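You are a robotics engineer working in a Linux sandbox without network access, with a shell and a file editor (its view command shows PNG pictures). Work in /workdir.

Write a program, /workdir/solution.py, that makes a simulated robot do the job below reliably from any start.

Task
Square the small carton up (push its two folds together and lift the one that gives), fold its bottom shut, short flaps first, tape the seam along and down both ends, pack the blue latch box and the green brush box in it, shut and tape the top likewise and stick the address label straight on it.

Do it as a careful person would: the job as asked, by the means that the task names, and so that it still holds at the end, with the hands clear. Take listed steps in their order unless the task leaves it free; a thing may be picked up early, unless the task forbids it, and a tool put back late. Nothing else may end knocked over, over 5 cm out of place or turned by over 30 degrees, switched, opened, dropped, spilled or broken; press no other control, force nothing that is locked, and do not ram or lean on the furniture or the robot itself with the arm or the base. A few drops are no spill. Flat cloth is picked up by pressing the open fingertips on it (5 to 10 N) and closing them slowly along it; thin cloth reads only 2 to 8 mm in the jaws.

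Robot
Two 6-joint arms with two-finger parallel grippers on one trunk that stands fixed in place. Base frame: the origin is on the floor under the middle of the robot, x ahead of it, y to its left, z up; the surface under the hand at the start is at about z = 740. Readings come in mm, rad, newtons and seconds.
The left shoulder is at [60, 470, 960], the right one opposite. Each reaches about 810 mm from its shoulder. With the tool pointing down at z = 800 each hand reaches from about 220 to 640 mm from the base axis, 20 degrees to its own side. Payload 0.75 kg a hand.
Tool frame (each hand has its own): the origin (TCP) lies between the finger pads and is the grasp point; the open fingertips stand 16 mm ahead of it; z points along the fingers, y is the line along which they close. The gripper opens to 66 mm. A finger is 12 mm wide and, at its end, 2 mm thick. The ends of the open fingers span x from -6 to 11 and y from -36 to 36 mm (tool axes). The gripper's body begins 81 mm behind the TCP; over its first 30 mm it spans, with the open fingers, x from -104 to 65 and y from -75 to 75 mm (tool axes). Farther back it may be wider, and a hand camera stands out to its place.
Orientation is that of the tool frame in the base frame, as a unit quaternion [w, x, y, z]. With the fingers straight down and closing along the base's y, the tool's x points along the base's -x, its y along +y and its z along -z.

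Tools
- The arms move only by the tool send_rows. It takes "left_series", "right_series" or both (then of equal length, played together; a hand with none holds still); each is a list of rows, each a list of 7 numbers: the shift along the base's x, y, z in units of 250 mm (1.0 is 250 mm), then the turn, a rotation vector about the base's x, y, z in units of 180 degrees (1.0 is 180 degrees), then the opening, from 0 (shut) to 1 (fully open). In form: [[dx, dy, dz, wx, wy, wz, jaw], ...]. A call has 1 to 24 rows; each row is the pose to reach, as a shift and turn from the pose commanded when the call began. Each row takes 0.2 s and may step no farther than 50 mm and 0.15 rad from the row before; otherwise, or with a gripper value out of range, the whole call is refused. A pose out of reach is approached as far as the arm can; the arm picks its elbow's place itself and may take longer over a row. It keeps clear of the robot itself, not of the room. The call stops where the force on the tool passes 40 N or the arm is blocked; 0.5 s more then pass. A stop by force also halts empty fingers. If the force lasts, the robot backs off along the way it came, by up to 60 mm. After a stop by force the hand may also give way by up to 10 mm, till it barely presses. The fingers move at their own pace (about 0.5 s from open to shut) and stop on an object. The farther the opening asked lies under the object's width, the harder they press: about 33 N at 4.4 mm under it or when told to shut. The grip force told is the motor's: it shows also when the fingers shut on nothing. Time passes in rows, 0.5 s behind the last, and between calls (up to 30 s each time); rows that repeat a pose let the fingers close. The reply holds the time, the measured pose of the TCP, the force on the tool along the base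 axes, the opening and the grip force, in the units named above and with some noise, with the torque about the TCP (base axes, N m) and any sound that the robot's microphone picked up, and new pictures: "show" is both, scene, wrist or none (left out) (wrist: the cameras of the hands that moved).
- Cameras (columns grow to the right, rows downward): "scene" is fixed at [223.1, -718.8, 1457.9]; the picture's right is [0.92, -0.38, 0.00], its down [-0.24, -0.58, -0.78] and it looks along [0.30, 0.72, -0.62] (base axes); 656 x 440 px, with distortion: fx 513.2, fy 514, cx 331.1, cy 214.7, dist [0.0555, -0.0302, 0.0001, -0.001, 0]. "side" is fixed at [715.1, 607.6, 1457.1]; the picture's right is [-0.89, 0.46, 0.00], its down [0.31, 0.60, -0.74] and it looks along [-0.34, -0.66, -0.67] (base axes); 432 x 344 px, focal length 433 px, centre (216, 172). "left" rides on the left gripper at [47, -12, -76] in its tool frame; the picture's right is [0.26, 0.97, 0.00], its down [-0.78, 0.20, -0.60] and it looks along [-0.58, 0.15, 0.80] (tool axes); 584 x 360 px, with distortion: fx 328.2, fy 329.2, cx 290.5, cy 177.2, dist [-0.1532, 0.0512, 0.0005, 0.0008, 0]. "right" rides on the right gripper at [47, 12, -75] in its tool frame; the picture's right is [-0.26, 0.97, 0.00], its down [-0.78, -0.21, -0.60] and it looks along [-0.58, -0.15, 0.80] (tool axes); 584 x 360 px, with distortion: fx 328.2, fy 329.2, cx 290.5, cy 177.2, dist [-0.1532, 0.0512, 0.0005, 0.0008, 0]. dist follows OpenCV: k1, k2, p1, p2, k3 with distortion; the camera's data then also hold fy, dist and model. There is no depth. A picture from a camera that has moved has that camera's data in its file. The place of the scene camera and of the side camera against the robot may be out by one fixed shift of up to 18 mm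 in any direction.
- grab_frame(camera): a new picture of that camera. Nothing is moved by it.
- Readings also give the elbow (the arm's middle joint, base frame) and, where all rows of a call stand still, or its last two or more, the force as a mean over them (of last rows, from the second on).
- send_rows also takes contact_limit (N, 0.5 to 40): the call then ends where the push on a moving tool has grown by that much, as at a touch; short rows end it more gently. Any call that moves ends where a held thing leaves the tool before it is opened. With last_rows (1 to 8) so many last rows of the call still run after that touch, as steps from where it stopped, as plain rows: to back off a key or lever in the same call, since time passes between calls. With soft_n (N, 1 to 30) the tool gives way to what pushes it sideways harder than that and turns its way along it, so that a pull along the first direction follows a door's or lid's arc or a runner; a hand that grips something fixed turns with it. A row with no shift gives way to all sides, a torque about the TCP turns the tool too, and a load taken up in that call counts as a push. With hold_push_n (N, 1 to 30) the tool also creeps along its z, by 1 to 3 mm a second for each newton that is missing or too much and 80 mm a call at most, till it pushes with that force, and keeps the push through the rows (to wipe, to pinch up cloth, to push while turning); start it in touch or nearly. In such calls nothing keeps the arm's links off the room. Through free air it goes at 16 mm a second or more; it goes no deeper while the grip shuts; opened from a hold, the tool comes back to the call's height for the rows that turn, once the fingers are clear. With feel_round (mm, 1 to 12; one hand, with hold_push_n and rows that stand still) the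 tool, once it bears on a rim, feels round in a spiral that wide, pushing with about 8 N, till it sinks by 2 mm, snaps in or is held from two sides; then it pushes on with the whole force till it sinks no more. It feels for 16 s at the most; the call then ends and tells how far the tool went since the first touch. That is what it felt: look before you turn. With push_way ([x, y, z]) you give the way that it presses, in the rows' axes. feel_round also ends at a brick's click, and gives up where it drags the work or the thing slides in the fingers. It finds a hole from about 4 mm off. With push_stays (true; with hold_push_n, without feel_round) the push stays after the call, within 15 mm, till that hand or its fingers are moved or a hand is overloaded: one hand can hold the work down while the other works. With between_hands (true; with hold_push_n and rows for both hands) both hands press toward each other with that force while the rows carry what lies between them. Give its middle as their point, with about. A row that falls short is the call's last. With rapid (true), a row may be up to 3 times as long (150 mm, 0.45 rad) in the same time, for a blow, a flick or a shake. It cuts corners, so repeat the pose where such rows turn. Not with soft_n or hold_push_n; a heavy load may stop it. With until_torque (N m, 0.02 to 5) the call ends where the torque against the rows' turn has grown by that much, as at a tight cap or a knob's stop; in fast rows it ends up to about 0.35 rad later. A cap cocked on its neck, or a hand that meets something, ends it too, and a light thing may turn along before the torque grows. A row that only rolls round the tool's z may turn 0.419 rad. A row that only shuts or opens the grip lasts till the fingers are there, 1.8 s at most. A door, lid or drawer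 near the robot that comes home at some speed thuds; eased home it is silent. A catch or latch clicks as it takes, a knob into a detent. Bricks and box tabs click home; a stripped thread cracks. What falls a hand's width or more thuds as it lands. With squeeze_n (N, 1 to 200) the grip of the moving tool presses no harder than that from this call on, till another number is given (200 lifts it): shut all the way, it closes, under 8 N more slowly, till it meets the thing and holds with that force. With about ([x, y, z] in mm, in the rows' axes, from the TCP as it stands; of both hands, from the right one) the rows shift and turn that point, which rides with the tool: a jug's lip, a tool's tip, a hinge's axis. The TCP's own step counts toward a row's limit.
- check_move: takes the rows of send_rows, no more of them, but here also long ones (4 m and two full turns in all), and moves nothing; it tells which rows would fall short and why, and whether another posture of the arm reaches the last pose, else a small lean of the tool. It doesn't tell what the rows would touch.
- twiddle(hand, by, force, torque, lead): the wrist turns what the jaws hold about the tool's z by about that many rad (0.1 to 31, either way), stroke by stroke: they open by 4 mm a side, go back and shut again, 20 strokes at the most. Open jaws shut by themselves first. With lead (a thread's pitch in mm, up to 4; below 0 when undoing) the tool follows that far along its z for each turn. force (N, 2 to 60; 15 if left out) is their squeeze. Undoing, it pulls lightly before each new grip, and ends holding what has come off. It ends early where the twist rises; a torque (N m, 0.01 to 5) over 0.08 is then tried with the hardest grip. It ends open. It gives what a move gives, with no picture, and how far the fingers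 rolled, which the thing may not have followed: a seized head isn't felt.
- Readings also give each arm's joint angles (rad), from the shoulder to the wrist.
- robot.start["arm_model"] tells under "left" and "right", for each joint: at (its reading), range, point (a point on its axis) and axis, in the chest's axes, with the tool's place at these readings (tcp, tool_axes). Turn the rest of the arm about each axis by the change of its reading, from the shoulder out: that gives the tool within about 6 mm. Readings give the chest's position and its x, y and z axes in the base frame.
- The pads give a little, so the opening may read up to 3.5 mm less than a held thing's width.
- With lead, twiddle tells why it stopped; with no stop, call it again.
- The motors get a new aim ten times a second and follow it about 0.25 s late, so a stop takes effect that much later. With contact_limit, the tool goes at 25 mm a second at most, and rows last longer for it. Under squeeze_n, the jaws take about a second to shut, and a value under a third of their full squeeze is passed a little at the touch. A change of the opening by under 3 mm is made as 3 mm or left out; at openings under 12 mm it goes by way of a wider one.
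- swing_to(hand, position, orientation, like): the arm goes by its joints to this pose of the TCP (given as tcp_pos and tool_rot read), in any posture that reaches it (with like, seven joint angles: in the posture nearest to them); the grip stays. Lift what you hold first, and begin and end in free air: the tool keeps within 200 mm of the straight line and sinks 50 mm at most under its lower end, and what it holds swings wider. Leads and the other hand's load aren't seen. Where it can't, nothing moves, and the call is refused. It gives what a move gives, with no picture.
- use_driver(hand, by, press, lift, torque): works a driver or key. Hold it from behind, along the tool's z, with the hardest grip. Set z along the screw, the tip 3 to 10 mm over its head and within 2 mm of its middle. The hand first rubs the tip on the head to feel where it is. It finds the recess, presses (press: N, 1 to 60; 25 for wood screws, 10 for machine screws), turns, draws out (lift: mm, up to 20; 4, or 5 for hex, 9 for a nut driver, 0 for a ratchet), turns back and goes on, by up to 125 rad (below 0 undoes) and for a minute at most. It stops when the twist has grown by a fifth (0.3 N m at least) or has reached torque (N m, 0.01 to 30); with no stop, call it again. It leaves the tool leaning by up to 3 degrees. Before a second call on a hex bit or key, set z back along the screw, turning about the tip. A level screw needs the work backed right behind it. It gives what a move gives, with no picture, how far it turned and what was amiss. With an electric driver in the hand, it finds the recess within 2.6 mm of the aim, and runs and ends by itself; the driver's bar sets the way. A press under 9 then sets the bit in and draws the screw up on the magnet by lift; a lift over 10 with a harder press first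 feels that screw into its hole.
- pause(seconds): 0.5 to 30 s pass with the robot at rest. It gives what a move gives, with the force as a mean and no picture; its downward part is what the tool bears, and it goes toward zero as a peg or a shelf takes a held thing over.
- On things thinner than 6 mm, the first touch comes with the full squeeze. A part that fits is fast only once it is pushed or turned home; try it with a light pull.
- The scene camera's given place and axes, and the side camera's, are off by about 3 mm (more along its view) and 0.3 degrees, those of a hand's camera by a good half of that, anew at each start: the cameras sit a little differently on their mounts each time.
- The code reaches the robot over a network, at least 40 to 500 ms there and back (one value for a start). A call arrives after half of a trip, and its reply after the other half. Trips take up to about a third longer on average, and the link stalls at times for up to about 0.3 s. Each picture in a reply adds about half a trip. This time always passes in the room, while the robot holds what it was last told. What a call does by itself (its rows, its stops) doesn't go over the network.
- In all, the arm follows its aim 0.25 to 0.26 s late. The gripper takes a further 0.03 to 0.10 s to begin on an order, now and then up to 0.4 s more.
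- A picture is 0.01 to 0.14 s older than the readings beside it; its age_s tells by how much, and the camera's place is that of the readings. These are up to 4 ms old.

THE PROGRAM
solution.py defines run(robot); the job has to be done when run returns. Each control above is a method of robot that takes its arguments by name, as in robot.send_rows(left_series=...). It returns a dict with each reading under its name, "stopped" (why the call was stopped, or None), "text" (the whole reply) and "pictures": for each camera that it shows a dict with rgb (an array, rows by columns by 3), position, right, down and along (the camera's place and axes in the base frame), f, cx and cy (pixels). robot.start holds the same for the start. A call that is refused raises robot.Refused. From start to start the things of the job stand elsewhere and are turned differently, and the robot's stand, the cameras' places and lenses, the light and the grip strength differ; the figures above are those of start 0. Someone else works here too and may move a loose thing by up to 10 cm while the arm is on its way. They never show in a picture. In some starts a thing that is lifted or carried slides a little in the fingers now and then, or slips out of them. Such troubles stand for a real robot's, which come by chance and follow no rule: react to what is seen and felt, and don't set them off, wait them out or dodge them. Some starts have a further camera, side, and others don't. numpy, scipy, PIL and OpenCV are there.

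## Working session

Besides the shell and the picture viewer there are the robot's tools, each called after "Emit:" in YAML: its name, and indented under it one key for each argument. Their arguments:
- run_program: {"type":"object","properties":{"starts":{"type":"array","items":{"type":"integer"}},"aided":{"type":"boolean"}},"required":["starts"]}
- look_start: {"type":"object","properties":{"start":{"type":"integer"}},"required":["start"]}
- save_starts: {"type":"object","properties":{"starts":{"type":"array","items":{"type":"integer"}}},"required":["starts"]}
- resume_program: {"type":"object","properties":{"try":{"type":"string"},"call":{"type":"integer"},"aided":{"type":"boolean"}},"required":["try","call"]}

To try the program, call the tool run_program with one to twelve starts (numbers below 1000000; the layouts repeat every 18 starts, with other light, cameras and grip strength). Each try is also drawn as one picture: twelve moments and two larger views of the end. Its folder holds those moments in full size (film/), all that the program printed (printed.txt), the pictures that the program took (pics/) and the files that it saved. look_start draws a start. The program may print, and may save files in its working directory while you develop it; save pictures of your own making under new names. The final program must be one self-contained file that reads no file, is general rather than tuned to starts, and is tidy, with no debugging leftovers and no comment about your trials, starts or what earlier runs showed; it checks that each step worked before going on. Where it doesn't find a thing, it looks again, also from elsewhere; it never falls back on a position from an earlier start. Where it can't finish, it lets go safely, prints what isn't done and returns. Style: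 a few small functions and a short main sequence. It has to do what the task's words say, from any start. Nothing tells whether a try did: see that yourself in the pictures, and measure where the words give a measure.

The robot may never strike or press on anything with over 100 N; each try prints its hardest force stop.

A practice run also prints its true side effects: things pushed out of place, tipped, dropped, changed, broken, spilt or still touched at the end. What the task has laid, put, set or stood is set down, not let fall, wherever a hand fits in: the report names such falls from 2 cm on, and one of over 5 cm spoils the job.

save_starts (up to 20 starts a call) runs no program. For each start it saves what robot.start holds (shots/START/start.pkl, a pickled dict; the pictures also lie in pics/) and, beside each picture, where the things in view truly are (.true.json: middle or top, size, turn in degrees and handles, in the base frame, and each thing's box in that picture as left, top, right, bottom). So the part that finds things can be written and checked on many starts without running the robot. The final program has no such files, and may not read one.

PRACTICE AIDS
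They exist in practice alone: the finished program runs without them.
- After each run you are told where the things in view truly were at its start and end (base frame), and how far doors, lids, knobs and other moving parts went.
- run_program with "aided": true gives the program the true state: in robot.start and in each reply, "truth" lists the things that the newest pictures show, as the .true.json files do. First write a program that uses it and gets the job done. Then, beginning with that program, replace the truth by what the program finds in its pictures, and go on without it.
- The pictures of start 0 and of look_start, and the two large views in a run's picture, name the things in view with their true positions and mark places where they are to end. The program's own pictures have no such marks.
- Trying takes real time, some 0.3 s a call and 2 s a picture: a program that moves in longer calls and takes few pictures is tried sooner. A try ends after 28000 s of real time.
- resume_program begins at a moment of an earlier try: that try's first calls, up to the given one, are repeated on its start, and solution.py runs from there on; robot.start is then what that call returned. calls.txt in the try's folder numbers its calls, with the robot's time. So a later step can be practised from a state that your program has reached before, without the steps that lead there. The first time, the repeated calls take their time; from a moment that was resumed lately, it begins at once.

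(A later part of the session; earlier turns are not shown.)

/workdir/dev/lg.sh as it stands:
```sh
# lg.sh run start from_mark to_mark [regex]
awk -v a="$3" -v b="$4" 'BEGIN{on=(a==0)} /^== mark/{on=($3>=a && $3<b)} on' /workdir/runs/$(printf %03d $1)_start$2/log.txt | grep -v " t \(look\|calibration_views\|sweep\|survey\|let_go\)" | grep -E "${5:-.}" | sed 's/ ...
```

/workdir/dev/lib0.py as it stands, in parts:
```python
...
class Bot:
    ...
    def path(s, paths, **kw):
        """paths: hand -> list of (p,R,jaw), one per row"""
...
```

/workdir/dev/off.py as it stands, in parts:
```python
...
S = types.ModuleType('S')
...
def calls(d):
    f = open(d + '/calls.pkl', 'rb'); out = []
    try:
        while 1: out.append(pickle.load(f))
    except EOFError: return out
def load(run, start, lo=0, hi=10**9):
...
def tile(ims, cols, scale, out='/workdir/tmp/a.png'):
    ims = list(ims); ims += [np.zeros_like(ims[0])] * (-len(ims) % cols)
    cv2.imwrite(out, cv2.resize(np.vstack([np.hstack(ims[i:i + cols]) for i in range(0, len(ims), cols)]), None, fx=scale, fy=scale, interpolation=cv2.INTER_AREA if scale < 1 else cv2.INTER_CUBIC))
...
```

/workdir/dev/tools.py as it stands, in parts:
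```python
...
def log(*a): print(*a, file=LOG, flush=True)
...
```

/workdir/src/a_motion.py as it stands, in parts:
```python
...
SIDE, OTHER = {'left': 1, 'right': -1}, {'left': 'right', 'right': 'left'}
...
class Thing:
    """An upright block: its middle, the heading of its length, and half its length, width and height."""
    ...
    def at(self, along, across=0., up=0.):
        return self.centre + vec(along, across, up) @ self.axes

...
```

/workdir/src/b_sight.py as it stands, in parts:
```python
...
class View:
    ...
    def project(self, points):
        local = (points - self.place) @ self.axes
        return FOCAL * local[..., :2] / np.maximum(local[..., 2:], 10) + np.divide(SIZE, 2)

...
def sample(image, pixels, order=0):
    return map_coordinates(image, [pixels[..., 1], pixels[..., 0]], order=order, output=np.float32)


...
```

View /workdir/runs/057_start82/film.png

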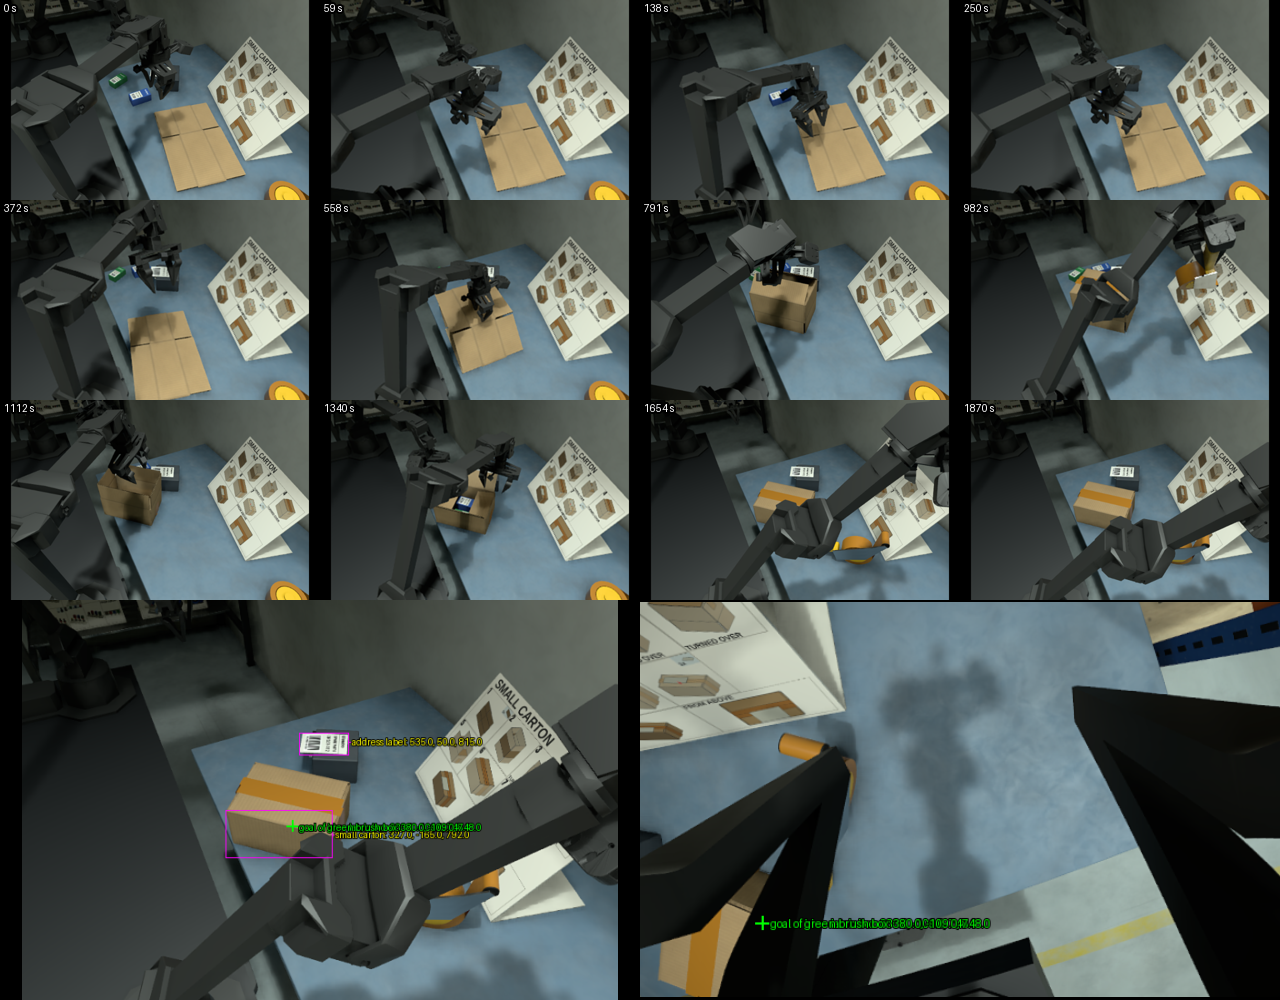

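```bash
cd /workdir; cat > tmp/c1.py <<'E'
import sys, pickle, numpy as np
np.set_printoptions(precision=2, suppress=True, linewidth=200)
run, s, lo, hi = sys.argv[1:5]
f = open('/workdir/runs/%03d_start%s/calls.pkl' % (int(run), s), 'rb')
while True:
    try: n, k, r, x = pickle.load(f)
    except EOFError: break
    if x and int(lo) <= x['n'] <= int(hi):
        h = sys.argv[5] if len(sys.argv) > 5 else 'right'
        print(x['n'], n, {a: (len(b) if isinstance(b, list) else b) for a, b in k.items()}, [w[0] for w in x['who']][-5:-1], np.array(r.get(h + '_tcp_pos', [])), np.array(r.get(h + '_joint angles', [])), r.get(h + '_finger_gap'), r.get(h + '_gripper_force'), r.get('stopped'))
        if len(sys.argv) > 6: print('   ', r['text'][:int(sys.argv[6])])
E
python3 tmp/c1.py 57 82 562 582
```

```text
562 send_rows {'left_series': 8} ['g', 'move', 'play', 'send'] [189.1  76.5 972.6] [ 1.62  0.7   0.    1.05 -0.9   1.43  0.75] 22.7 33.0 None
563 send_rows {'left_series': 18} ['g', 'travel', 'play', 'send'] [189.2  76.4 972.6] [ 1.62  0.7   0.    1.05 -0.9   1.43  0.75] 22.7 32.9 None
564 send_rows {'right_series': 11} ['g', 'move', 'play', 'send'] [ 189.4   77.6 1009.8] [ 1.62  0.68  0.    0.95 -0.89  1.5   0.65] 22.7 33.4 None
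565 send_rows {'right_series': 20} ['g', 'travel', 'play', 'send'] [ 353.8  -32.7 1172.9] [ 1.23  0.76  0.    0.15 -0.79  1.94  0.61] 22.4 33.1 None
566 send_rows {'right_series': 20} ['g', 'travel', 'play', 'send'] [ 551.4 -334.9 1161.1] [ 0.38  0.76  0.    0.03 -0.34  2.1   1.8 ] 21.8 33.1 None
567 send_rows {'right_series': 20} ['g', 'travel', 'play', 'send'] [ 505.1 -657.1 1185.9] [-0.44  0.69  0.    0.04  0.12  2.17  2.98] 21.8 32.7 None
568 send_rows {'right_series': 20} ['g', 'travel', 'play', 'send'] [ 541.7 -672.6 1128.3] [-0.44  0.81  0.    0.02  0.11  2.1   2.98] 21.8 32.8 stopped in row 20 (right hand): the arm was blocked; the commanded pose is now the measured one
569 send_rows {'right_series': 20} ['g', 'travel', 'play', 'send'] [ 520.5 -662.9 1162.5] [-0.43  0.73  0.    0.04  0.11  2.14  2.97] 21.8 33.0 None
570 send_rows {'right_series': 20} ['g', 'travel', 'play', 'send'] [ 520.3 -662.8 1163.6] [-0.43  0.73  0.    0.04  0.11  2.14  2.97] 21.8 32.9 None
571 send_rows {'right_series': 22} ['g', 'travel', 'play', 'send'] [ 526.6 -664.4 1159.8] [-0.43  0.74  0.    0.06  0.11  2.11  2.97] 21.8 33.2 None
572 send_rows {'right_series': 22} ['g', 'travel', 'play', 'send'] [ 526.2 -663.8 1177.7] [-0.43  0.71  0.    0.04  0.11  2.09  2.97] 21.8 32.9 None
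573 grab_frame {'camera': 'scene'} ['run'] [] [] None None None
574 send_rows {'left_series': 4} ['let_go', 'release', 'g', 'grip'] [ 526.2 -663.8 1177.9] [-0.43  0.71  0.    0.04  0.11  2.09  2.97] 21.8 32.7 None
575 send_rows {'left_series': 9} ['g', 'move', 'play', 'send'] [ 526.3 -663.9 1177.8] [-0.43  0.71  0.    0.03  0.11  2.09  2.97] 21.8 32.1 None
576 send_rows {'left_series': 8} ['g', 'travel', 'play', 'send'] [ 526.4 -664.  1177.7] [-0.43  0.72  0.    0.03  0.11  2.09  2.97] 21.8 32.7 None
577 send_rows {'right_series': 11} ['g', 'move', 'play', 'send'] [ 514.4 -658.7 1191.7] [-0.43  0.65  0.    0.1   0.11  2.09  2.97] 21.8 32.1 None
578 send_rows {'right_series': 23} ['g', 'travel', 'play', 'send'] [ 552.2 -675.8 1125.7] [-0.43  0.82  0.    0.03  0.11  2.05  2.98] 21.8 32.4 stopped in row 23 (right hand): the arm was blocked; the commanded pose is now the measured one
579 send_rows {'right_series': 20} ['g', 'travel', 'play', 'send'] [ 529.6 -666.8 1167.3] [-0.43  0.71  0.    0.09  0.11  2.07  2.97] 21.8 32.2 None
580 send_rows {'right_series': 20} ['g', 'travel', 'play', 'send'] [ 525.4 -664.8 1180.7] [-0.43  0.7   0.    0.04  0.11  2.08  2.97] 21.8 32.7 None
581 send_rows {'right_series': 22} ['g', 'travel', 'play', 'send'] [ 533.5 -666.9 1176.9] [-0.43  0.72  0.    0.04  0.11  2.05  2.98] 21.8 31.9 None
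582 send_rows {'right_series': 22} ['g', 'travel', 'play', 'send'] [ 542.3 -670.  1164.5] [-0.43  0.73  0.    0.07  0.12  2.02  2.98] 21.8 32.5 None
```

```bash
cd /workdir; cat tmp/wall.py; python3 tmp/g16.py 057 | cut -c1-200 | head -60; grep -n "== mark\|FAILED" runs/057_start72/log.txt runs/057_start80/log.txt | grep -B1 -A1 FAILED
```

```text
# wall.py run starts : rectified end walls and top, as the checking pictures show them
import sys; sys.path.insert(0,'/workdir/dev')
from off import *
import os
run=int(sys.argv[1]); rows=[]
for start in map(int,sys.argv[2].split(',')):
    arms,views,_=load(run,start); d='/workdir/runs/%03d_start%d/'%(run,start); row=[]
    for m in (7,14):
        if not os.path.exists(d+'mark_%d.pkl'%m): row+=[np.zeros((230,100,3),np.uint8)]*2; continue
        M=pickle.load(open(d+'mark_%d.pkl'%m,'rb')); c=M['found']['carton']; c=S.Thing(c['centre'],c['heading'])
        for h in S.HANDS:
            v=[v for v in views if 'tape_shows' in v.who and v.arm.hand==h and v.n<=M['n']][-1]; s=S.SIDE[h]
            P=np.array([[c.at(s*min(113.5,113.5+t),a,S.TOP-max(t,0)) for a in range(-50,50)] for t in range(-120,110)])
            px=v.project(P); im=np.stack([S.sample(v.rgb[...,k],px,1) for k in (2,1,0)],-1)
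            for sl in (slice(0,120),slice(120,230)): im[sl]=(im[sl]/np.median(im[sl],axis=(0,1)))**2*140
            im=np.uint8(np.clip(im,0,255)); im[120::25,:8]=(0,0,255); im[:,-1]=0; cv2.putText(im,'%d%s%s'%(start,'bt'[m>7],h[0]),(1,12),0,.45,(255,0,0),1); row.append(im)
    rows+=row
tile(rows,12,1.35)
72 bot G33 | rot 0.2 g21.9 tq  168 F-2.8 z-49 | rot 1.8 g21.9 tq  877 F-9.4 z-47 [r] | rot 1.5 g21.9 tq  276 F-6.5 z9 rr
72 bot G33 | rot-0.0 g21.9 tq  257 F-0.9 z-50 | rot 2.3 g21.9 tq  861 F-7.9 z-48 [r] | rot 2.3 g22.2 tq  249 F 3.0 z9 rrr
72 bot G33 | rot-0.2 g21.9 tq  349 F 8.2 z-46 | rot 2.1 g22.2 tq  905 F-8.9 z-46 [r] | rot 1.6 g21.9 tq  168 F-1.8 z9 rr
72 top G33 | rot-0.2 g21.6 tq  123 F-6.4 z-50 | rot 2.5 g21.9 tq  841 F-6.8 z-50 [r] | rot 1.9 g21.9 tq  228 F-3.6 z7 rrr
72 top G33 | rot-0.2 g21.9 tq  185 F 0.5 z-49 | rot 3.6 g22.2 tq  914 F-7.9 z-51 [r] | rot 1.6 g21.9 tq  109 F-4.3 z9 rr
72 top G33 | rot-0.2 g21.9 tq  127 F-4.2 z-50 | rot 2.7 g22.2 tq  825 F-9.9 z-47 [r] | rot 2.8 g22.2 tq  201 F 3.7 z8 rrr
78 bot G23 | rot 0.6 g21.9 tq  398 F 7.6 z-49 | rot 6.9 g23.1 tq  706 F-0.4 z-56 [r] | rot 7.1 g23.4 tq  763 F-0.7 z-10 rr
78 top G22 | rot-0.2 g21.9 tq  227 F 3.8 z-49 | rot 7.0 g23.4 tq  874 F-9.6 z-58 [rSr] | rot 7.2 g23.4 tq  766 F-6.7 z-12 Srr
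80 bot G23 | rot 0.3 g22.0 tq  246 F 1.2 z-47 | rot 6.0 g23.0 tq  920 F-6.0 z-52 [r] | rot 6.7 g23.0 tq  813 F-16.0 z-8 rr
80 top G22 | rot 0.4 g22.0 tq  169 F-7.1 z-47 | rot 6.8 g23.0 tq  806 F-9.6 z-54 [r] | rot 5.9 g23.0 tq  127 F-9.9 z5 rrr
81 bot G21 | rot 0.3 g21.8 tq  248 F-0.1 z-49 | rot 7.3 g23.3 tq 1049 F-10.2 z-57 [r] | rot 7.1 g23.5 tq  926 F-6.6 z-10 rr
81 top G21 | rot 0.6 g21.8 tq  312 F 2.4 z-51 | rot 6.7 g23.1 tq 1019 F-3.3 z-58 [rSr] | rot 5.8 g23.1 tq 1018 F-5.2 z-9 Srr
82 bot G33 | rot 1.1 g21.8 tq  149 F-6.6 z-51 | rot 2.9 g21.8 tq 1037 F-11.8 z-50 [r] | rot 3.9 g22.1 tq 1003 F-1.9 z-6 rr
82 top G32 | rot 0.4 g21.8 tq  178 F 0.0 z-48 | rot 3.7 g21.8 tq 1031 F-2.2 z-49 [r] | rot 4.6 g22.1 tq 1104 F-5.3 z-5 rr
83 bot G26 | rot 0.6 g21.6 tq  288 F 3.1 z-52 | rot 5.8 g22.7 tq 1101 F-2.7 z-58 [r] | rot 6.1 g23.0 tq  934 F-7.8 z-13 rr
83 top G27 | rot 0.0 g21.6 tq  319 F 4.9 z-49 | rot 4.9 g22.3 tq  963 F-3.8 z-51 [r] | rot 5.6 g22.7 tq  743 F-14.3 z-7 rr
runs/057_start72/log.txt:167:== mark 6 call 222 tape the bottom
runs/057_start72/log.txt:220:FAILED tape the bottom : the tape does not run along the seam and down both ends
runs/057_start72/log.txt:280:FAILED tape the bottom : the tape does not run along the seam and down both ends
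runs/057_start72/log.txt:348:== mark 7 call 463 put the tape gun back
--
runs/057_start72/log.txt:448:== mark 13 call 606 tape the top
runs/057_start72/log.txt:500:FAILED tape the top : the tape does not run along the seam and down both ends
runs/057_start72/log.txt:566:FAILED tape the top : the tape does not run along the seam and down both ends
runs/057_start72/log.txt:628:== mark 14 call 853 stick the label on
--
runs/057_start80/log.txt:144:== mark 6 call 204 tape the bottom
runs/057_start80/log.txt:196:FAILED tape the bottom : the tape does not run along the seam and down both ends
runs/057_start80/log.txt:207:== mark 7 call 289 put the tape gun back
```

```bash
cd /workdir; cat > tmp/wall2.py <<'E'
# wall2.py run starts : all tape_shows pictures, rectified, with the measured redness steps
import sys; sys.path.insert(0,'/workdir/dev')
from off import *
import os, re
run=int(sys.argv[1]); rows=[]
for start in map(int,sys.argv[2].split(',')):
    arms,views,_=load(run,start); d='/workdir/runs/%03d_start%d/'%(run,start)
    for v in views:
        if 'tape_shows' not in v.who: continue
        ms=[m for m in (7,14) if os.path.exists(d+'mark_%d.pkl'%m)]
        Ms=[pickle.load(open(d+'mark_%d.pkl'%m,'rb')) for m in ms]; M=[M for M in Ms if M['n']>=v.n][0]
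        c=M['found']['carton']; c=S.Thing(c['centre'],c['heading']); h=v.arm.hand; s=S.SIDE[h]
        P=np.array([[c.at(s*min(113.5,113.5+t),a,S.TOP-max(t,0)) for a in range(-56,56)] for t in range(-120,110)])
        px=v.project(P); im=np.stack([S.sample(v.rgb[...,k],px,1) for k in (2,1,0)],-1)
        im=np.uint8(np.clip(im*1.3,0,255)); im[120::25,:8]=(0,0,255); im[:,-1]=0; cv2.putText(im,'%d %d%s'%(start,v.n,h[0]),(1,12),0,.45,(255,0,0),1); rows.append(im)
        ratio = cv2.blur(np.log(v.rgb[..., 0] / v.rgb[..., 1]), (3, 3))
        def red(al,dn,ac):
            p=v.project(np.array([c.at(s*al,a,S.TOP-dn-k) for a in ac for k in (-1,0,1)])); return np.median(S.sample(ratio,p,1))
        print(start,v.n,h,np.round([red(*p,range(-12,13,3))-red(*p,np.r_[-55:-35:4,39:56:4]) for p in [(a,0) for a in range(103,0,-20)]+[(113.5,15),(113.5,28),(113.5,36),(113.5,44)]],2).tolist())
tile(rows,9,1.3)
E
python3 tmp/wall2.py 57 72,80,78; W=150 bash dev/lg.sh 57 72 6 7 | sed -n 1,62p | grep -v "trim\|home" | cut -c1-150 | tail -42
```

```text
72 290 left [0.20999999344348907, 0.20999999344348907, 0.20999999344348907, 0.20999999344348907, 0.20000000298023224, 0.20000000298023224, 0.1899999976158142, 0.009999999776482582, 0.0, 0.019999999552965164]
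72 303 left [0.20999999344348907, 0.20999999344348907, 0.20999999344348907, 0.20000000298023224, 0.20999999344348907, 0.20000000298023224, 0.18000000715255737, -0.029999999329447746, -0.009999999776482582, 0.019999999552965164]
72 371 left [0.20999999344348907, 0.20999999344348907, 0.20999999344348907, 0.20000000298023224, 0.20000000298023224, 0.20999999344348907, 0.20999999344348907, 0.009999999776482582, -0.03999999910593033, 0.019999999552965164]
72 384 left [0.20999999344348907, 0.20999999344348907, 0.20999999344348907, 0.20999999344348907, 0.20000000298023224, 0.20999999344348907, 0.1899999976158142, -0.0, 0.0, 0.0]
72 459 left [0.20999999344348907, 0.20999999344348907, 0.20999999344348907, 0.20000000298023224, 0.20999999344348907, 0.20000000298023224, 0.17000000178813934, 0.09000000357627869, 0.07999999821186066, 0.05999999865889549]
72 461 right [0.20999999344348907, 0.20999999344348907, 0.20999999344348907, 0.20999999344348907, 0.20999999344348907, 0.20999999344348907, 0.07999999821186066, 0.07000000029802322, 0.07999999821186066, 0.07999999821186066]
72 677 left [0.20000000298023224, 0.20999999344348907, 0.20999999344348907, 0.20999999344348907, 0.20999999344348907, 0.20999999344348907, 0.009999999776482582, 0.0, -0.009999999776482582, -0.0]
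72 690 left [0.20999999344348907, 0.20999999344348907, 0.20999999344348907, 0.20999999344348907, 0.20999999344348907, 0.20999999344348907, -0.0, 0.009999999776482582, 0.0, -0.0]
72 766 left [0.20999999344348907, 0.20999999344348907, 0.20999999344348907, 0.20999999344348907, 0.20999999344348907, 0.20999999344348907, 0.009999999776482582, 0.009999999776482582, -0.0, 0.009999999776482582]
72 779 left [0.20999999344348907, 0.20999999344348907, 0.20999999344348907, 0.20999999344348907, 0.20999999344348907, 0.20999999344348907, 0.0, 0.029999999329447746, 0.0, 0.029999999329447746]
72 849 left [0.20999999344348907, 0.20999999344348907, 0.20999999344348907, 0.20999999344348907, 0.20999999344348907, 0.20999999344348907, 0.18000000715255737, 0.15000000596046448, 0.15000000596046448, 0.05000000074505806]
72 851 right [0.2199999988079071, 0.20999999344348907, 0.20999999344348907, 0.2199999988079071, 0.23000000417232513, 0.25999999046325684, 0.09000000357627869, 0.07999999821186066, 0.07000000029802322, 0.07000000029802322]
80 271 left [0.20999999344348907, 0.20000000298023224, 0.20000000298023224, 0.20000000298023224, 0.20999999344348907, 0.20999999344348907, 0.10999999940395355, 0.03999999910593033, 0.009999999776482582, -0.009999999776482582]
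80 284 left [0.20999999344348907, 0.20999999344348907, 0.20000000298023224, 0.20000000298023224, 0.20999999344348907, 0.20000000298023224, 0.09000000357627869, 0.03999999910593033, 0.009999999776482582, 0.009999999776482582]
80 287 right [0.20999999344348907, 0.20999999344348907, 0.20999999344348907, 0.2199999988079071, 0.20999999344348907, 0.2199999988079071, 0.10000000149011612, 0.10000000149011612, 0.10999999940395355, 0.10999999940395355]
80 503 left [0.20999999344348907, 0.20999999344348907, 0.20999999344348907, 0.20999999344348907, 0.20999999344348907, 0.20999999344348907, 0.20000000298023224, 0.20000000298023224, 0.1899999976158142, 0.1599999964237213]
80 505 right [0.2199999988079071, 0.20999999344348907, 0.20999999344348907, 0.20999999344348907, 0.20999999344348907, 0.20999999344348907, 0.10999999940395355, 0.10000000149011612, 0.10000000149011612, 0.10000000149011612]
78 362 left [0.20000000298023224, 0.20000000298023224, 0.20000000298023224, 0.20000000298023224, 0.20000000298023224, 0.20000000298023224, 0.25999999046325684, 0.20999999344348907, 0.11999999731779099, 0.09000000357627869]
78 365 right [0.20999999344348907, 0.20999999344348907, 0.20999999344348907, 0.20999999344348907, 0.20999999344348907, 0.20999999344348907, 0.11999999731779099, 0.11999999731779099, 0.11999999731779099, 0.11999999731779099]
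78 591 left [0.20000000298023224, 0.20999999344348907, 0.20999999344348907, 0.20999999344348907, 0.20999999344348907, 0.20999999344348907, 0.25999999046325684, 0.25999999046325684, 0.27000001072883606, 0.25999999046325684]
78 593 right [0.2199999988079071, 0.20999999344348907, 0.20999999344348907, 0.20999999344348907, 0.20000000298023224, -0.17000000178813934, 0.1899999976158142, 0.18000000715255737, 0.1899999976158142, 0.18000000715255737]
#255 692s m roll:1666 R(506 -182 1108) e(-3 2 -2) F(-2 0 0) g22 w88 b[96 93 90 90] c(376 -108 866) h136
#256 695s m roll:1666 R(479 -156 1105) e(-3 2 -4) F(3 2 3) g22 w88 b[96 93 90 90] c(376 -108 866) h136
#257 697s m tape:1763 L(369 -98 944) e(1 1 -1) F(1 -2 -1) g33 w88 b[96 93 90 90] c(376 -108 866) h136
#258 699s m tape:1764 L(360 -34 972) e(1 2 -4) F(-1 2 -3) g33 w88 b[96 92 90 90] c(376 -108 866) h136
#260 707s t tape:1765 L(429 -32 963) e(-1 2 -8) F(-5 4 -3) g0 w88 b[96 92 90 90] c(376 -108 866) h136
#261 709s m hold_down:1673 L(410 -55 933) e(0 0 -3) F(4 -5 0) g0 w88 b[96 92 90 90] c(376 -108 866) h136
#262 711s m hold_down:1674 L(408 -56 923) e(-2 0 2) F(0 0 19) g0 w88 b[96 92 90 90] c(375 -110 866) h136
#263 715s m roll:1666 R(404 -89 1113) e(-2 -2 -2) F(-2 -3 -2) g22 w88 b[96 92 90 90] c(375 -110 866) h136
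#264 720s m roll:1666 R(276 34 1089) e(1 -1 -4) F(0 -3 1) g22 w88 b[96 92 90 90] c(375 -110 866) h136
#265 724s m roll:1666 R(224 83 1049) e(1 -1 -4) F(0 0 1) g22 w88 b[96 92 90 90] c(375 -110 866) h136
#266 726s m roll:1666 R(218 88 1050) e(2 -1 -3) F(1 1 1) g22 w88 b[96 92 90 90] c(375 -110 866) h136
#267 728s m roll:1666 R(214 92 1049) e(1 -1 -5) F(0 9 3) g22 w88 b[96 92 90 90] c(375 -110 866) h136
#268 729s m roll:1666 R(207 96 1042) e(-2 0 -11) F(1 0 -4) g22 w88 b[96 92 90 90] c(375 -110 866) h136
#269 731s m roll:1666 R(206 97 1037) e(-2 -1 -11) F(1 -12 -8) g22 w88 b[96 92 90 90] c(375 -110 866) h136
#270 734s m roll:1666 R(211 97 1024) e(-2 0 -3) F(-5 12 -2) g24 w88 b[96 92 90 90] c(375 -110 866) h136
#271 736s m roll:1666 R(212 99 990) e(1 -1 -10) F(-5 15 -4) g24 w88 b[96 92 90 90] c(375 -110 866) h136
#272 739s m roll:1666 R(222 88 1014) e(1 -2 -4) F(-1 -6 -7) g24 w88 b[96 92 90 90] c(375 -110 866) h136
  #273 heard: snap
#273 741s m roll:1666 R(241 68 1035) e(-2 0 -8) F(-2 4 -5) g24 w88 b[96 92 90 90] c(375 -110 866) h136
#274 744s m roll:1666 R(217 93 1039) e(-1 0 -3) F(0 1 -4) g23 w88 b[96 92 90 90] c(375 -110 866) h136
#275 746s m tape:1768 L(410 -55 939) e(0 0 -7) F(5 -6 0) g0 w88 b[96 92 90 90] c(376 -109 866) h136
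#276 749s m tape:1769 L(478 60 1003) e(1 0 -3) F(4 -3 0) g66 w88 b[96 92 90 90] c(376 -109 866) h136
#277 753s t tape:1770 L(309 371 999) e(-1 1 -1) F(0 1 -1) g66 w88 b[96 92 90 90] c(376 -109 866) h135
#278 756s m put_back:1641 R(217 92 1081) e(-1 -1 -2) F(1 -8 -7) g23 w88 b[96 92 90 90] c(376 -109 866) h135
#281 770s t put_back:1642 R(400 -506 922) e(-1 -1 -4) F(0 0 -7) g22 w88 b[96 ? 90 90] c(376 -108 866) h136
#282 775s m put_back:1643 R(402 -505 770) e(1 -1 -1) F(-2 1 -3) g22 w88 b[96 92 ? 90] c(376 -108 866) h136
#283 777s m put_back:1645 R(401 -505 751) e(0 0 0) F(-5 -1 7) g22 w88 b[96 92 ? 90] c(376 -108 866) h136
#284 780s g put_back:1646 R(401 -505 751) e(0 0 0) F(-2 1 1) g66 w88 b[96 92 ? 90] c(376 -108 866) h136
#285 782s m put_back:1648 R(388 -514 838) e(0 0 -2) F(2 -1 1) g66 w88 b[96 92 ? 90] c(376 -108 866) h136
   SEE carton guess (376 -106 137) -> [ 374.1 -103.4  137.9] [86.8 83.3 89.3 81.6 86. ] True 0.94 1764 w88 b[96 92 90 90] c(376 -109 866) h136
FAILED tape the bottom : the tape does not run along the seam and down both ends
#292 795s g let_go:1869 L(214 58 983) e(0 1 -3) F(0 -1 -1) g66 w88 b[96 92 90 90] c(376 -109 866) h136
#293 798s m let_go:1870 L(212 82 1063) e(-1 -1 -3) F(-1 -1 -2) g66 w88 b[96 92 90 90] c(376 -109 866) h136
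#295 802s g let_go:1869 R(347 -253 1123) e(-2 0 0) F(0 0 0) g66 w88 b[96 92 90 90] c(376 -108 866) h136
#296 805s m let_go:1870 R(331 -282 1194) e(-3 0 0) F(1 -1 3) g66 w88 b[96 92 90 90] c(376 -108 866) h136
   SEE carton guess (374 -103 138) -> [ 376.  -104.3  138.4] [86.6 85.1 86.9 81.3 87.4] True 0.96 1897 w88 b[96 92 90 90] c(376 -109 866) h136
#304 826s t tape:1755 L(307 372 996) e(-3 2 -4) F(0 2 -2) g66 w88 b[96 92 90 90] c(376 -108 866) h136
#305 832s t approach:822 R(471 -452 886) e(-3 1 -6) F(-1 0 -1) g66 w88 b[96 92 90 90] c(376 -108 866) h135
   SEE tape gun guess (571 -421 36) -> [ 573.7 -422.9   35.7]  True 0.99 504 (true [423.0 -470.0 769.0] 34.0 0)
#309 838s m take_gun:1600 R(404 -507 803) e(1 1 -3) F(4 -1 -1) g66 w88 b[96 92 90 90] c(376 -108 866) h136
#311 842s m take_gun:1602 R(403 -506 748) e(0 1 -3) F(-1 0 -1) g66 w88 b[96 92 ? 90] c(376 -108 866) h136
#312 845s g take_gun:1603 R(404 -506 748) e(0 1 -3) F(-2 0 -1) g22 w88 b[96 92 ? 90] c(376 -108 866) h136
```

View /workdir/tmp/a.png

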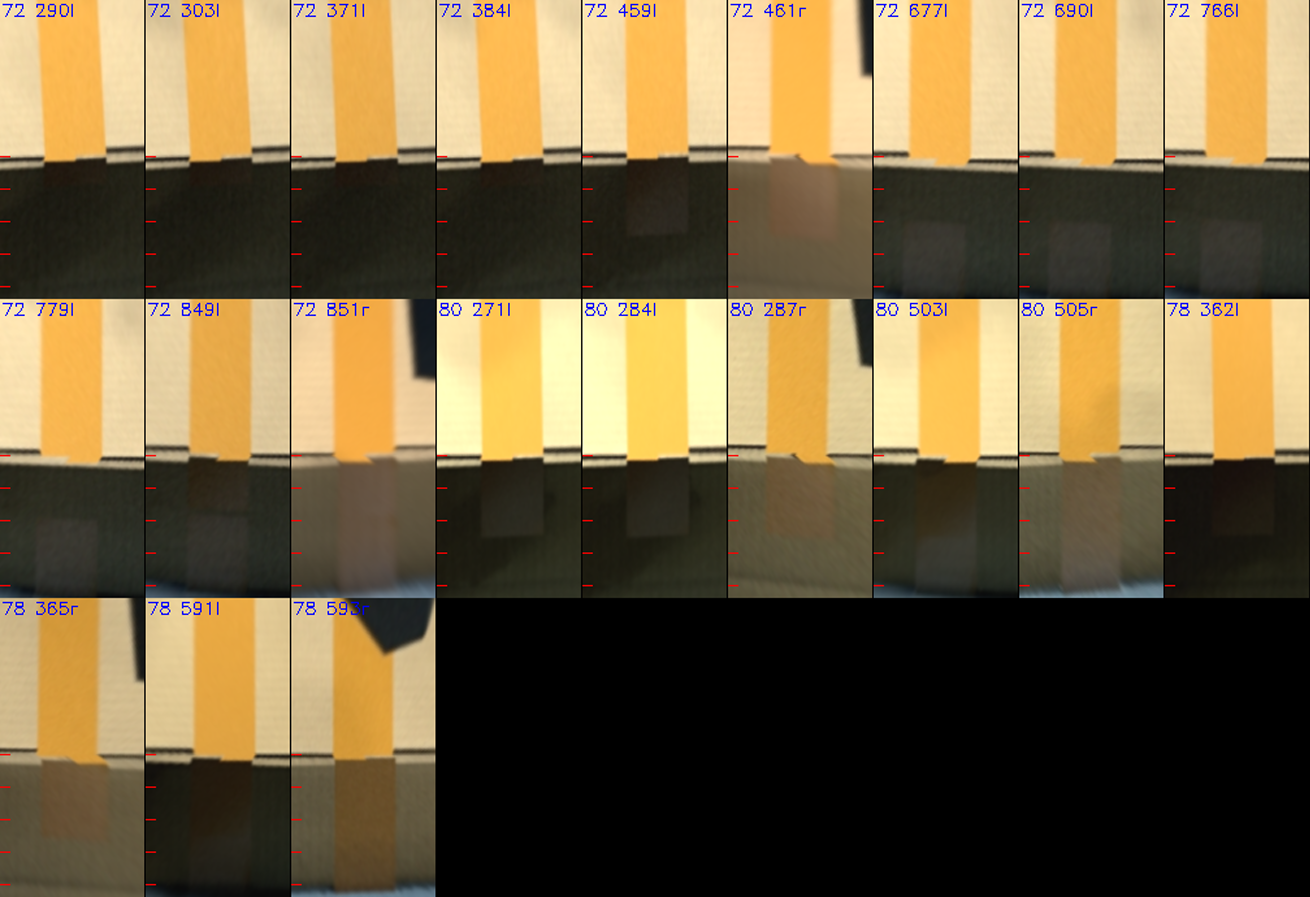

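```bash
cd /workdir; cat dev/gl.py; python3 dev/gl.py 57 72 264 275;  python3 dev/gl.py 57 72 432 446 | tail -12; python3 dev/gl.py 57 72 648 664; python3 dev/gl.py 57 72 824 838
```

```text
# gl.py run start lo hi : true roller against the program's estimate
import sys; sys.path.insert(0,'/workdir/dev')
from gunlog import *
run,start,lo,hi=map(int,sys.argv[1:5]); d='/workdir/runs/%03d_start%d'%(run,start); C=calls(d); T={}
arm=S.Arm('right',pickle.load(open('/workdir/shots/%d/start.pkl'%(start%18),'rb')))
for n,k,r,x in C:
    T.update({t['name']:t for t in r.get('truth',[])})
    if not x or not lo<=x['n']<=hi or n!='send_rows' or 'right_series' not in k or 'yellow tape gun' not in T: continue
    t=T['yellow tape gun']; arm.read(r); arm.offset=x['cal']['right'][0]; p,R=arm.pose; G0=R@S.GRIP[1].T; o,G,_=gun_axes(t,G0)
    if arm.gap>30: continue
    c,Rc=S.cframe(T); cart=S.Thing(c,S.nearest(S.bearing(Rc[:,0]),135)); l=cart.local(o)-(0,0,S.TOP); u=cart.axes@G[:,0]
    axle=R@S.GRIP[1][2]; m=cart.local(p+S.rot(axle,S.flex(arm.torque@axle,arm.squeeze))@R@(-S.GRIP[0]@S.GRIP[1]))-(0,0,S.TOP)
    who=[w for w in x['who'] if w[0] not in('play','move','g','f','roll','run','send','shift','travel','trim','grip')][-1]
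    print('#%d %s (%d %d %d) p%d err%s rot%s tcp%s g%.0f %s'%(x['n'],who[0][:6]+str(who[1])[-2:],*l,math.degrees(math.atan2(-u[2],-u[0])),(m-l).round().astype(int),np.degrees(S.rotvec(G0.T@G)).round().astype(int),(G.T@(p-o)).round().astype(int),arm.gap,r['text'].partition('heard')[2].partition('\n')[0][2:20]))
#264 draw_t02 (70 -11 10) p49 err[ 6 32  0] rot[ 1 -9  2] tcp[-200   27  -11] g22 rip, rip
#265 draw_t03 (97 -11 10) p30 err[ 5 31  0] rot[  0 -10   2] tcp[-200   28   -9] g22 rip
#266 draw_t06 (104 -11 11) p30 err[ 7 31 -1] rot[ 0 -9  2] tcp[-201   28   -9] g22 
#267 draw_t06 (109 -10 10) p30 err[ 6 30  0] rot[ 0 -9  2] tcp[-200   28  -10] g22 
#268 draw_t06 (131 -13 -9) p36 err[ 5 30 -1] rot[ 1 -9 -1] tcp[-199   27   -9] g22 
#269 draw_t06 (131 -13 -13) p35 err[ 8 29 -4] rot[ 1 -9 -1] tcp[-199   27   -9] g22 
#270 cut_ta16 (127 -19 -24) p35 err[-3 38  6] rot[  4 -13  -8] tcp[-200   27   -8] g24 rip
#271 cut_ta17 (130 -27 -56) p34 err[-11  45  11] rot[  6 -16  -8] tcp[-199   27   -7] g24 
#272 cut_ta19 (130 -28 -46) p40 err[-14  46  11] rot[  6 -16  -9] tcp[-199   26   -7] g24 
#273 cut_ta21 (131 -29 -43) p52 err[-14  47   6] rot[  6 -16  -9] tcp[-198   25   -7] g24 snap
#274 cut_ta23 (159 1 -43) p51 err[-5 17  9] rot[-2 -5 -6] tcp[-200   25  -11] g23 
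#433 draw_t01 (25 2 10) p91 err[ 6 12  4] rot[ 5 -3 -1] tcp[-197   25  -15] g22 rip, rip
#434 draw_t02 (72 -8 10) p49 err[ 3 23  4] rot[ 0 -7  2] tcp[-200   27  -11] g22 rip, rip
#435 draw_t03 (97 -12 11) p30 err[ 9 25 -1] rot[-1 -7  2] tcp[-202   28  -10] g22 rip
#436 draw_t06 (108 -12 9) p31 err[ 7 24  1] rot[ 0 -7  2] tcp[-201   28   -9] g22 
#437 draw_t06 (125 -12 -6) p35 err[10 21 -3] rot[ 1 -7  0] tcp[-200   27   -9] g22 
#438 draw_t06 (126 -13 -14) p35 err[10 22 -2] rot[ 0 -7 -1] tcp[-201   27   -9] g22 
#439 cut_ta16 (126 -12 -29) p35 err[ 2 23  5] rot[ 4 -8 -8] tcp[-202   27   -8] g24 rip
#440 cut_ta17 (126 -14 -56) p34 err[-4 24 13] rot[ 5 -9 -8] tcp[-202   27   -8] g24 rip
#441 cut_ta19 (125 -15 -48) p39 err[-4 26 11] rot[ 6 -9 -8] tcp[-202   26   -8] g24 
#442 cut_ta21 (130 -15 -46) p51 err[-7 25  9] rot[ 6 -9 -9] tcp[-201   25   -9] g24 snap
#443 cut_ta23 (164 0 -47) p52 err[-5 12 11] rot[ 3 -4 -6] tcp[-202   25  -10] g23 
#651 draw_t01 (22 -3 10) p91 err[ 7 26  5] rot[-1 -6  0] tcp[-199   27  -17] g22 rip, rip, rip
#652 draw_t02 (76 -9 10) p51 err[ 2 36  4] rot[  0 -10   1] tcp[-202   27  -11] g22 rip, rip
#653 draw_t03 (100 -10 10) p32 err[ 6 36  3] rot[  0 -11   2] tcp[-203   28   -9] g22 rip
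#654 draw_t06 (105 -8 11) p31 err[ 5 35  4] rot[  0 -11   2] tcp[-203   28   -9] g22 
#655 draw_t06 (114 -9 9) p32 err[ 3 35  6] rot[  0 -11   1] tcp[-203   28   -9] g22 
#656 draw_t06 (129 -15 -7) p35 err[10 37 -3] rot[  0 -11   0] tcp[-202   28   -9] g22 
#657 cut_ta16 (127 -25 -25) p35 err[-1 50  8] rot[  5 -16  -8] tcp[-203   27   -8] g24 
#658 cut_ta17 (127 -29 -47) p34 err[-7 52 13] rot[  6 -17  -8] tcp[-203   28   -7] g24 
#659 cut_ta19 (128 -28 -44) p39 err[-9 53 12] rot[  6 -18  -8] tcp[-202   27   -8] g24 
#660 cut_ta21 (131 -29 -40) p51 err[-11  51   9] rot[  6 -17  -8] tcp[-201   26   -9] g24 snap
#661 cut_ta23 (158 3 -41) p51 err[ 1 19 10] rot[-1 -5 -5] tcp[-204   25  -11] g23 
#824 draw_t02 (80 3 9) p52 err[ 3 18  4] rot[ 0 -5  1] tcp[-200   27  -12] g22 rip, rip
#825 draw_t03 (103 3 10) p32 err[ 5 18  3] rot[ 1 -6  2] tcp[-201   28  -10] g22 rip
#826 draw_t06 (113 5 8) p33 err[ 6 16  2] rot[ 0 -5  1] tcp[-201   28  -10] g22 
#827 draw_t06 (126 3 -6) p35 err[11 16 -2] rot[ 0 -5  0] tcp[-201   28  -10] g22 
#828 draw_t06 (127 2 -12) p36 err[10 16 -1] rot[ 0 -5  0] tcp[-201   27  -10] g22 
#829 cut_ta16 (125 -3 -27) p36 err[ 4 21  6] rot[ 6 -8 -8] tcp[-201   27   -9] g24 rip
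#830 cut_ta17 (127 -3 -48) p35 err[-5 22 15] rot[ 7 -8 -8] tcp[-201   27   -9] g24 
#831 cut_ta19 (124 -2 -38) p38 err[-3 22 13] rot[ 7 -8 -8] tcp[-202   26   -9] g24 
#832 cut_ta21 (128 -3 -37) p51 err[-7 23 10] rot[ 7 -8 -8] tcp[-200   26  -10] g24 snap
#833 cut_ta23 (170 5 -40) p53 err[-9 14 13] rot[ 4 -5 -6] tcp[-201   26  -11] g23 
#837 put_ba41 (170 4 0) p53 err[-9 14 13] rot[ 5 -5 -6] tcp[-201   25  -10] g23 
#838 put_ba42 (36 40 69) p85 err[-14   2   5] rot[ 5 -5 -5] tcp[-199   24   -8] g22 
```

```bash
cd /workdir; grep -H GAUGE runs/057_start{72,78,80,81,82,83}/log.txt | cut -c10-; python3 dev/gl.py 57 72 230 264;  python3 dev/gl.py 57 72 620 651
```

```text
start72/log.txt:   GAUGE tcp [-196.5   31.   -24.1] rot [-0.  -2.1 -0. ]
start72/log.txt:   GAUGE tcp [-196.8   31.   -23.8] rot [-0.  -3.2 -0. ]
start72/log.txt:   GAUGE tcp [-197.8   31.   -22.7] rot [-0.  -1.6 -0. ]
start72/log.txt:   GAUGE tcp [-196.6   31.   -25.2] rot [-0.  -2.5 -0. ]
start72/log.txt:   GAUGE tcp [-193.5   31.   -23.5] rot [-0. -2. -0.]
start72/log.txt:   GAUGE tcp [-194.8   31.   -23.5] rot [-0. -2. -0.]
start78/log.txt:   GAUGE tcp [-199.7   31.    -4.6] rot [-0.  -2.2 -0. ]
start78/log.txt:   GAUGE tcp [-192.8   31.   -12.2] rot [-0.  -1.5 -0. ]
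start80/log.txt:   GAUGE tcp [-197.3   31.   -12.1] rot [-0.   0.3 -0. ]
start80/log.txt:   GAUGE tcp [-197.9   31.   -16.4] rot [-0.   0.2 -0. ]
start81/log.txt:   GAUGE tcp [-194.6   31.   -11.4] rot [-0.   0.5 -0. ]
start81/log.txt:   GAUGE tcp [-197.9   31.    -7.4] rot [-0.   2.6 -0. ]
start82/log.txt:   GAUGE tcp [-191.    31.   -11.2] rot [-0.   2.2 -0. ]
start82/log.txt:   GAUGE tcp [-189.1   31.   -10.7] rot [-0.   2.3 -0. ]
start83/log.txt:   GAUGE tcp [-193.3   31.   -12.7] rot [-0.   1.3 -0. ]
start83/log.txt:   GAUGE tcp [-192.5   31.   -16.1] rot [-0.   0.7 -0. ]
#232 take_g03 (-358 -94 -151) p0 err[  13  -29 -126] rot[  0 -42   1] tcp[-181   35   -4] g22 
#233 take_g04 (-358 -94 -151) p0 err[  11  -29 -126] rot[  0 -42   1] tcp[-181   35   -4] g22 
#234 take_g09 (-358 -116 -155) p74 err[  2  -7 -16] rot[ 1 -7  0] tcp[-189   35   -4] g22 
#235 take_g09 (-357 -124 -87) p75 err[ 1 -2 -7] rot[ 0 -4 -1] tcp[-191   35   -4] g22 
#236 take_g10 (-355 -126 -90) p77 err[ 5  2 -4] rot[ 1 -3  0] tcp[-190   35   -4] g22 
#237 gauge_27 (-254 -37 150) p121 err[ 0 -1 -9] rot[ 0 -4 -1] tcp[-189   30   -6] g22 
#238 gauge_27 (-133 -36 129) p125 err[-6 14 -3] rot[ 1 -4  0] tcp[-194   24  -14] g22 
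#239 gauge_27 (-161 -15 39) p101 err[ 3 22  3] rot[-1 -4 -1] tcp[-197   27  -20] g22 
#249 start_84 (-151 2 -49) p141 err[ 2 21 -1] rot[ 0 -3  0] tcp[-192   29  -21] g22 
#250 start_86 (-126 4 -48) p142 err[-1 20 -5] rot[ 0 -3  2] tcp[-192   30  -20] g22 rip
#252 start_88 (-114 4 9) p144 err[ 3 20  1] rot[ 0 -3  2] tcp[-192   29  -20] g22 rip, rip
#253 start_93 (-101 5 9) p116 err[ 9 21  7] rot[ 0 -4  0] tcp[-195   27  -19] g22 
#254 start_94 (-90 4 18) p101 err[ 4 20  3] rot[ 2 -4  0] tcp[-196   26  -18] g22 
#255 start_95 (-92 1 9) p98 err[ 9 21  5] rot[ 0 -4 -1] tcp[-197   27  -18] g22 rip
#256 start_96 (-48 0 9) p100 err[ 8 21  4] rot[ 0 -4  0] tcp[-196   27  -18] g22 rip
#263 draw_t01 (23 -4 10) p91 err[ 5 24  2] rot[-2 -5 -1] tcp[-196   27  -17] g22 rip, rip
#264 draw_t02 (70 -11 10) p49 err[ 6 32  0] rot[ 1 -9  2] tcp[-200   27  -11] g22 rip, rip
#620 take_g09 (-373 -102 -11) p76 err[ 1 -4 -6] rot[-1 -4  0] tcp[-193   35   -5] g22 
#621 take_g10 (-374 -101 -10) p75 err[ 6 -4 -8] rot[-2 -4 -1] tcp[-192   35   -5] g22 
#622 gauge_27 (-247 -17 170) p125 err[-3 -1 -6] rot[ 2 -4 -1] tcp[-193   29   -6] g22 
#623 gauge_27 (-127 -40 148) p126 err[-9 15 -2] rot[ 0 -4  0] tcp[-197   24  -15] g22 
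#624 gauge_27 (-161 -19 41) p101 err[ 3 22  5] rot[ 1 -4  0] tcp[-199   27  -20] g22 
#634 start_84 (-147 2 -52) p141 err[ 0 21  1] rot[ 0 -3  0] tcp[-196   29  -22] g22 
#635 start_85 (-146 0 -50) p141 err[-1 23 -2] rot[ 0 -3  0] tcp[-195   29  -22] g22 
#636 start_85 (-148 7 -47) p141 err[-2 21 -1] rot[ 0 -3  0] tcp[-195   30  -21] g22 
#637 start_85 (-148 4 -50) p141 err[ 0 22  0] rot[ 0 -3  0] tcp[-195   29  -22] g22 
#638 start_86 (-125 3 -49) p141 err[-3 24 -4] rot[-1 -4  2] tcp[-195   30  -21] g22 rip
#640 start_88 (-113 2 7) p143 err[ 2 24  4] rot[ 0 -4  2] tcp[-195   29  -21] g22 rip, rip, rip
#641 start_93 (-101 5 10) p116 err[ 3 24  5] rot[ 1 -5 -1] tcp[-197   27  -19] g22 
#642 start_94 (-91 0 18) p101 err[ 3 26  5] rot[-1 -5 -1] tcp[-198   28  -19] g22 
#643 start_95 (-93 -2 9) p98 err[10 28  8] rot[-1 -6 -1] tcp[-199   27  -19] g22 rip
#644 start_96 (-48 0 9) p100 err[ 4 24  5] rot[ 2 -6 -1] tcp[-199   27  -17] g22 rip
#651 draw_t01 (22 -3 10) p91 err[ 7 26  5] rot[-1 -6  0] tcp[-199   27  -17] g22 rip, rip, rip
```

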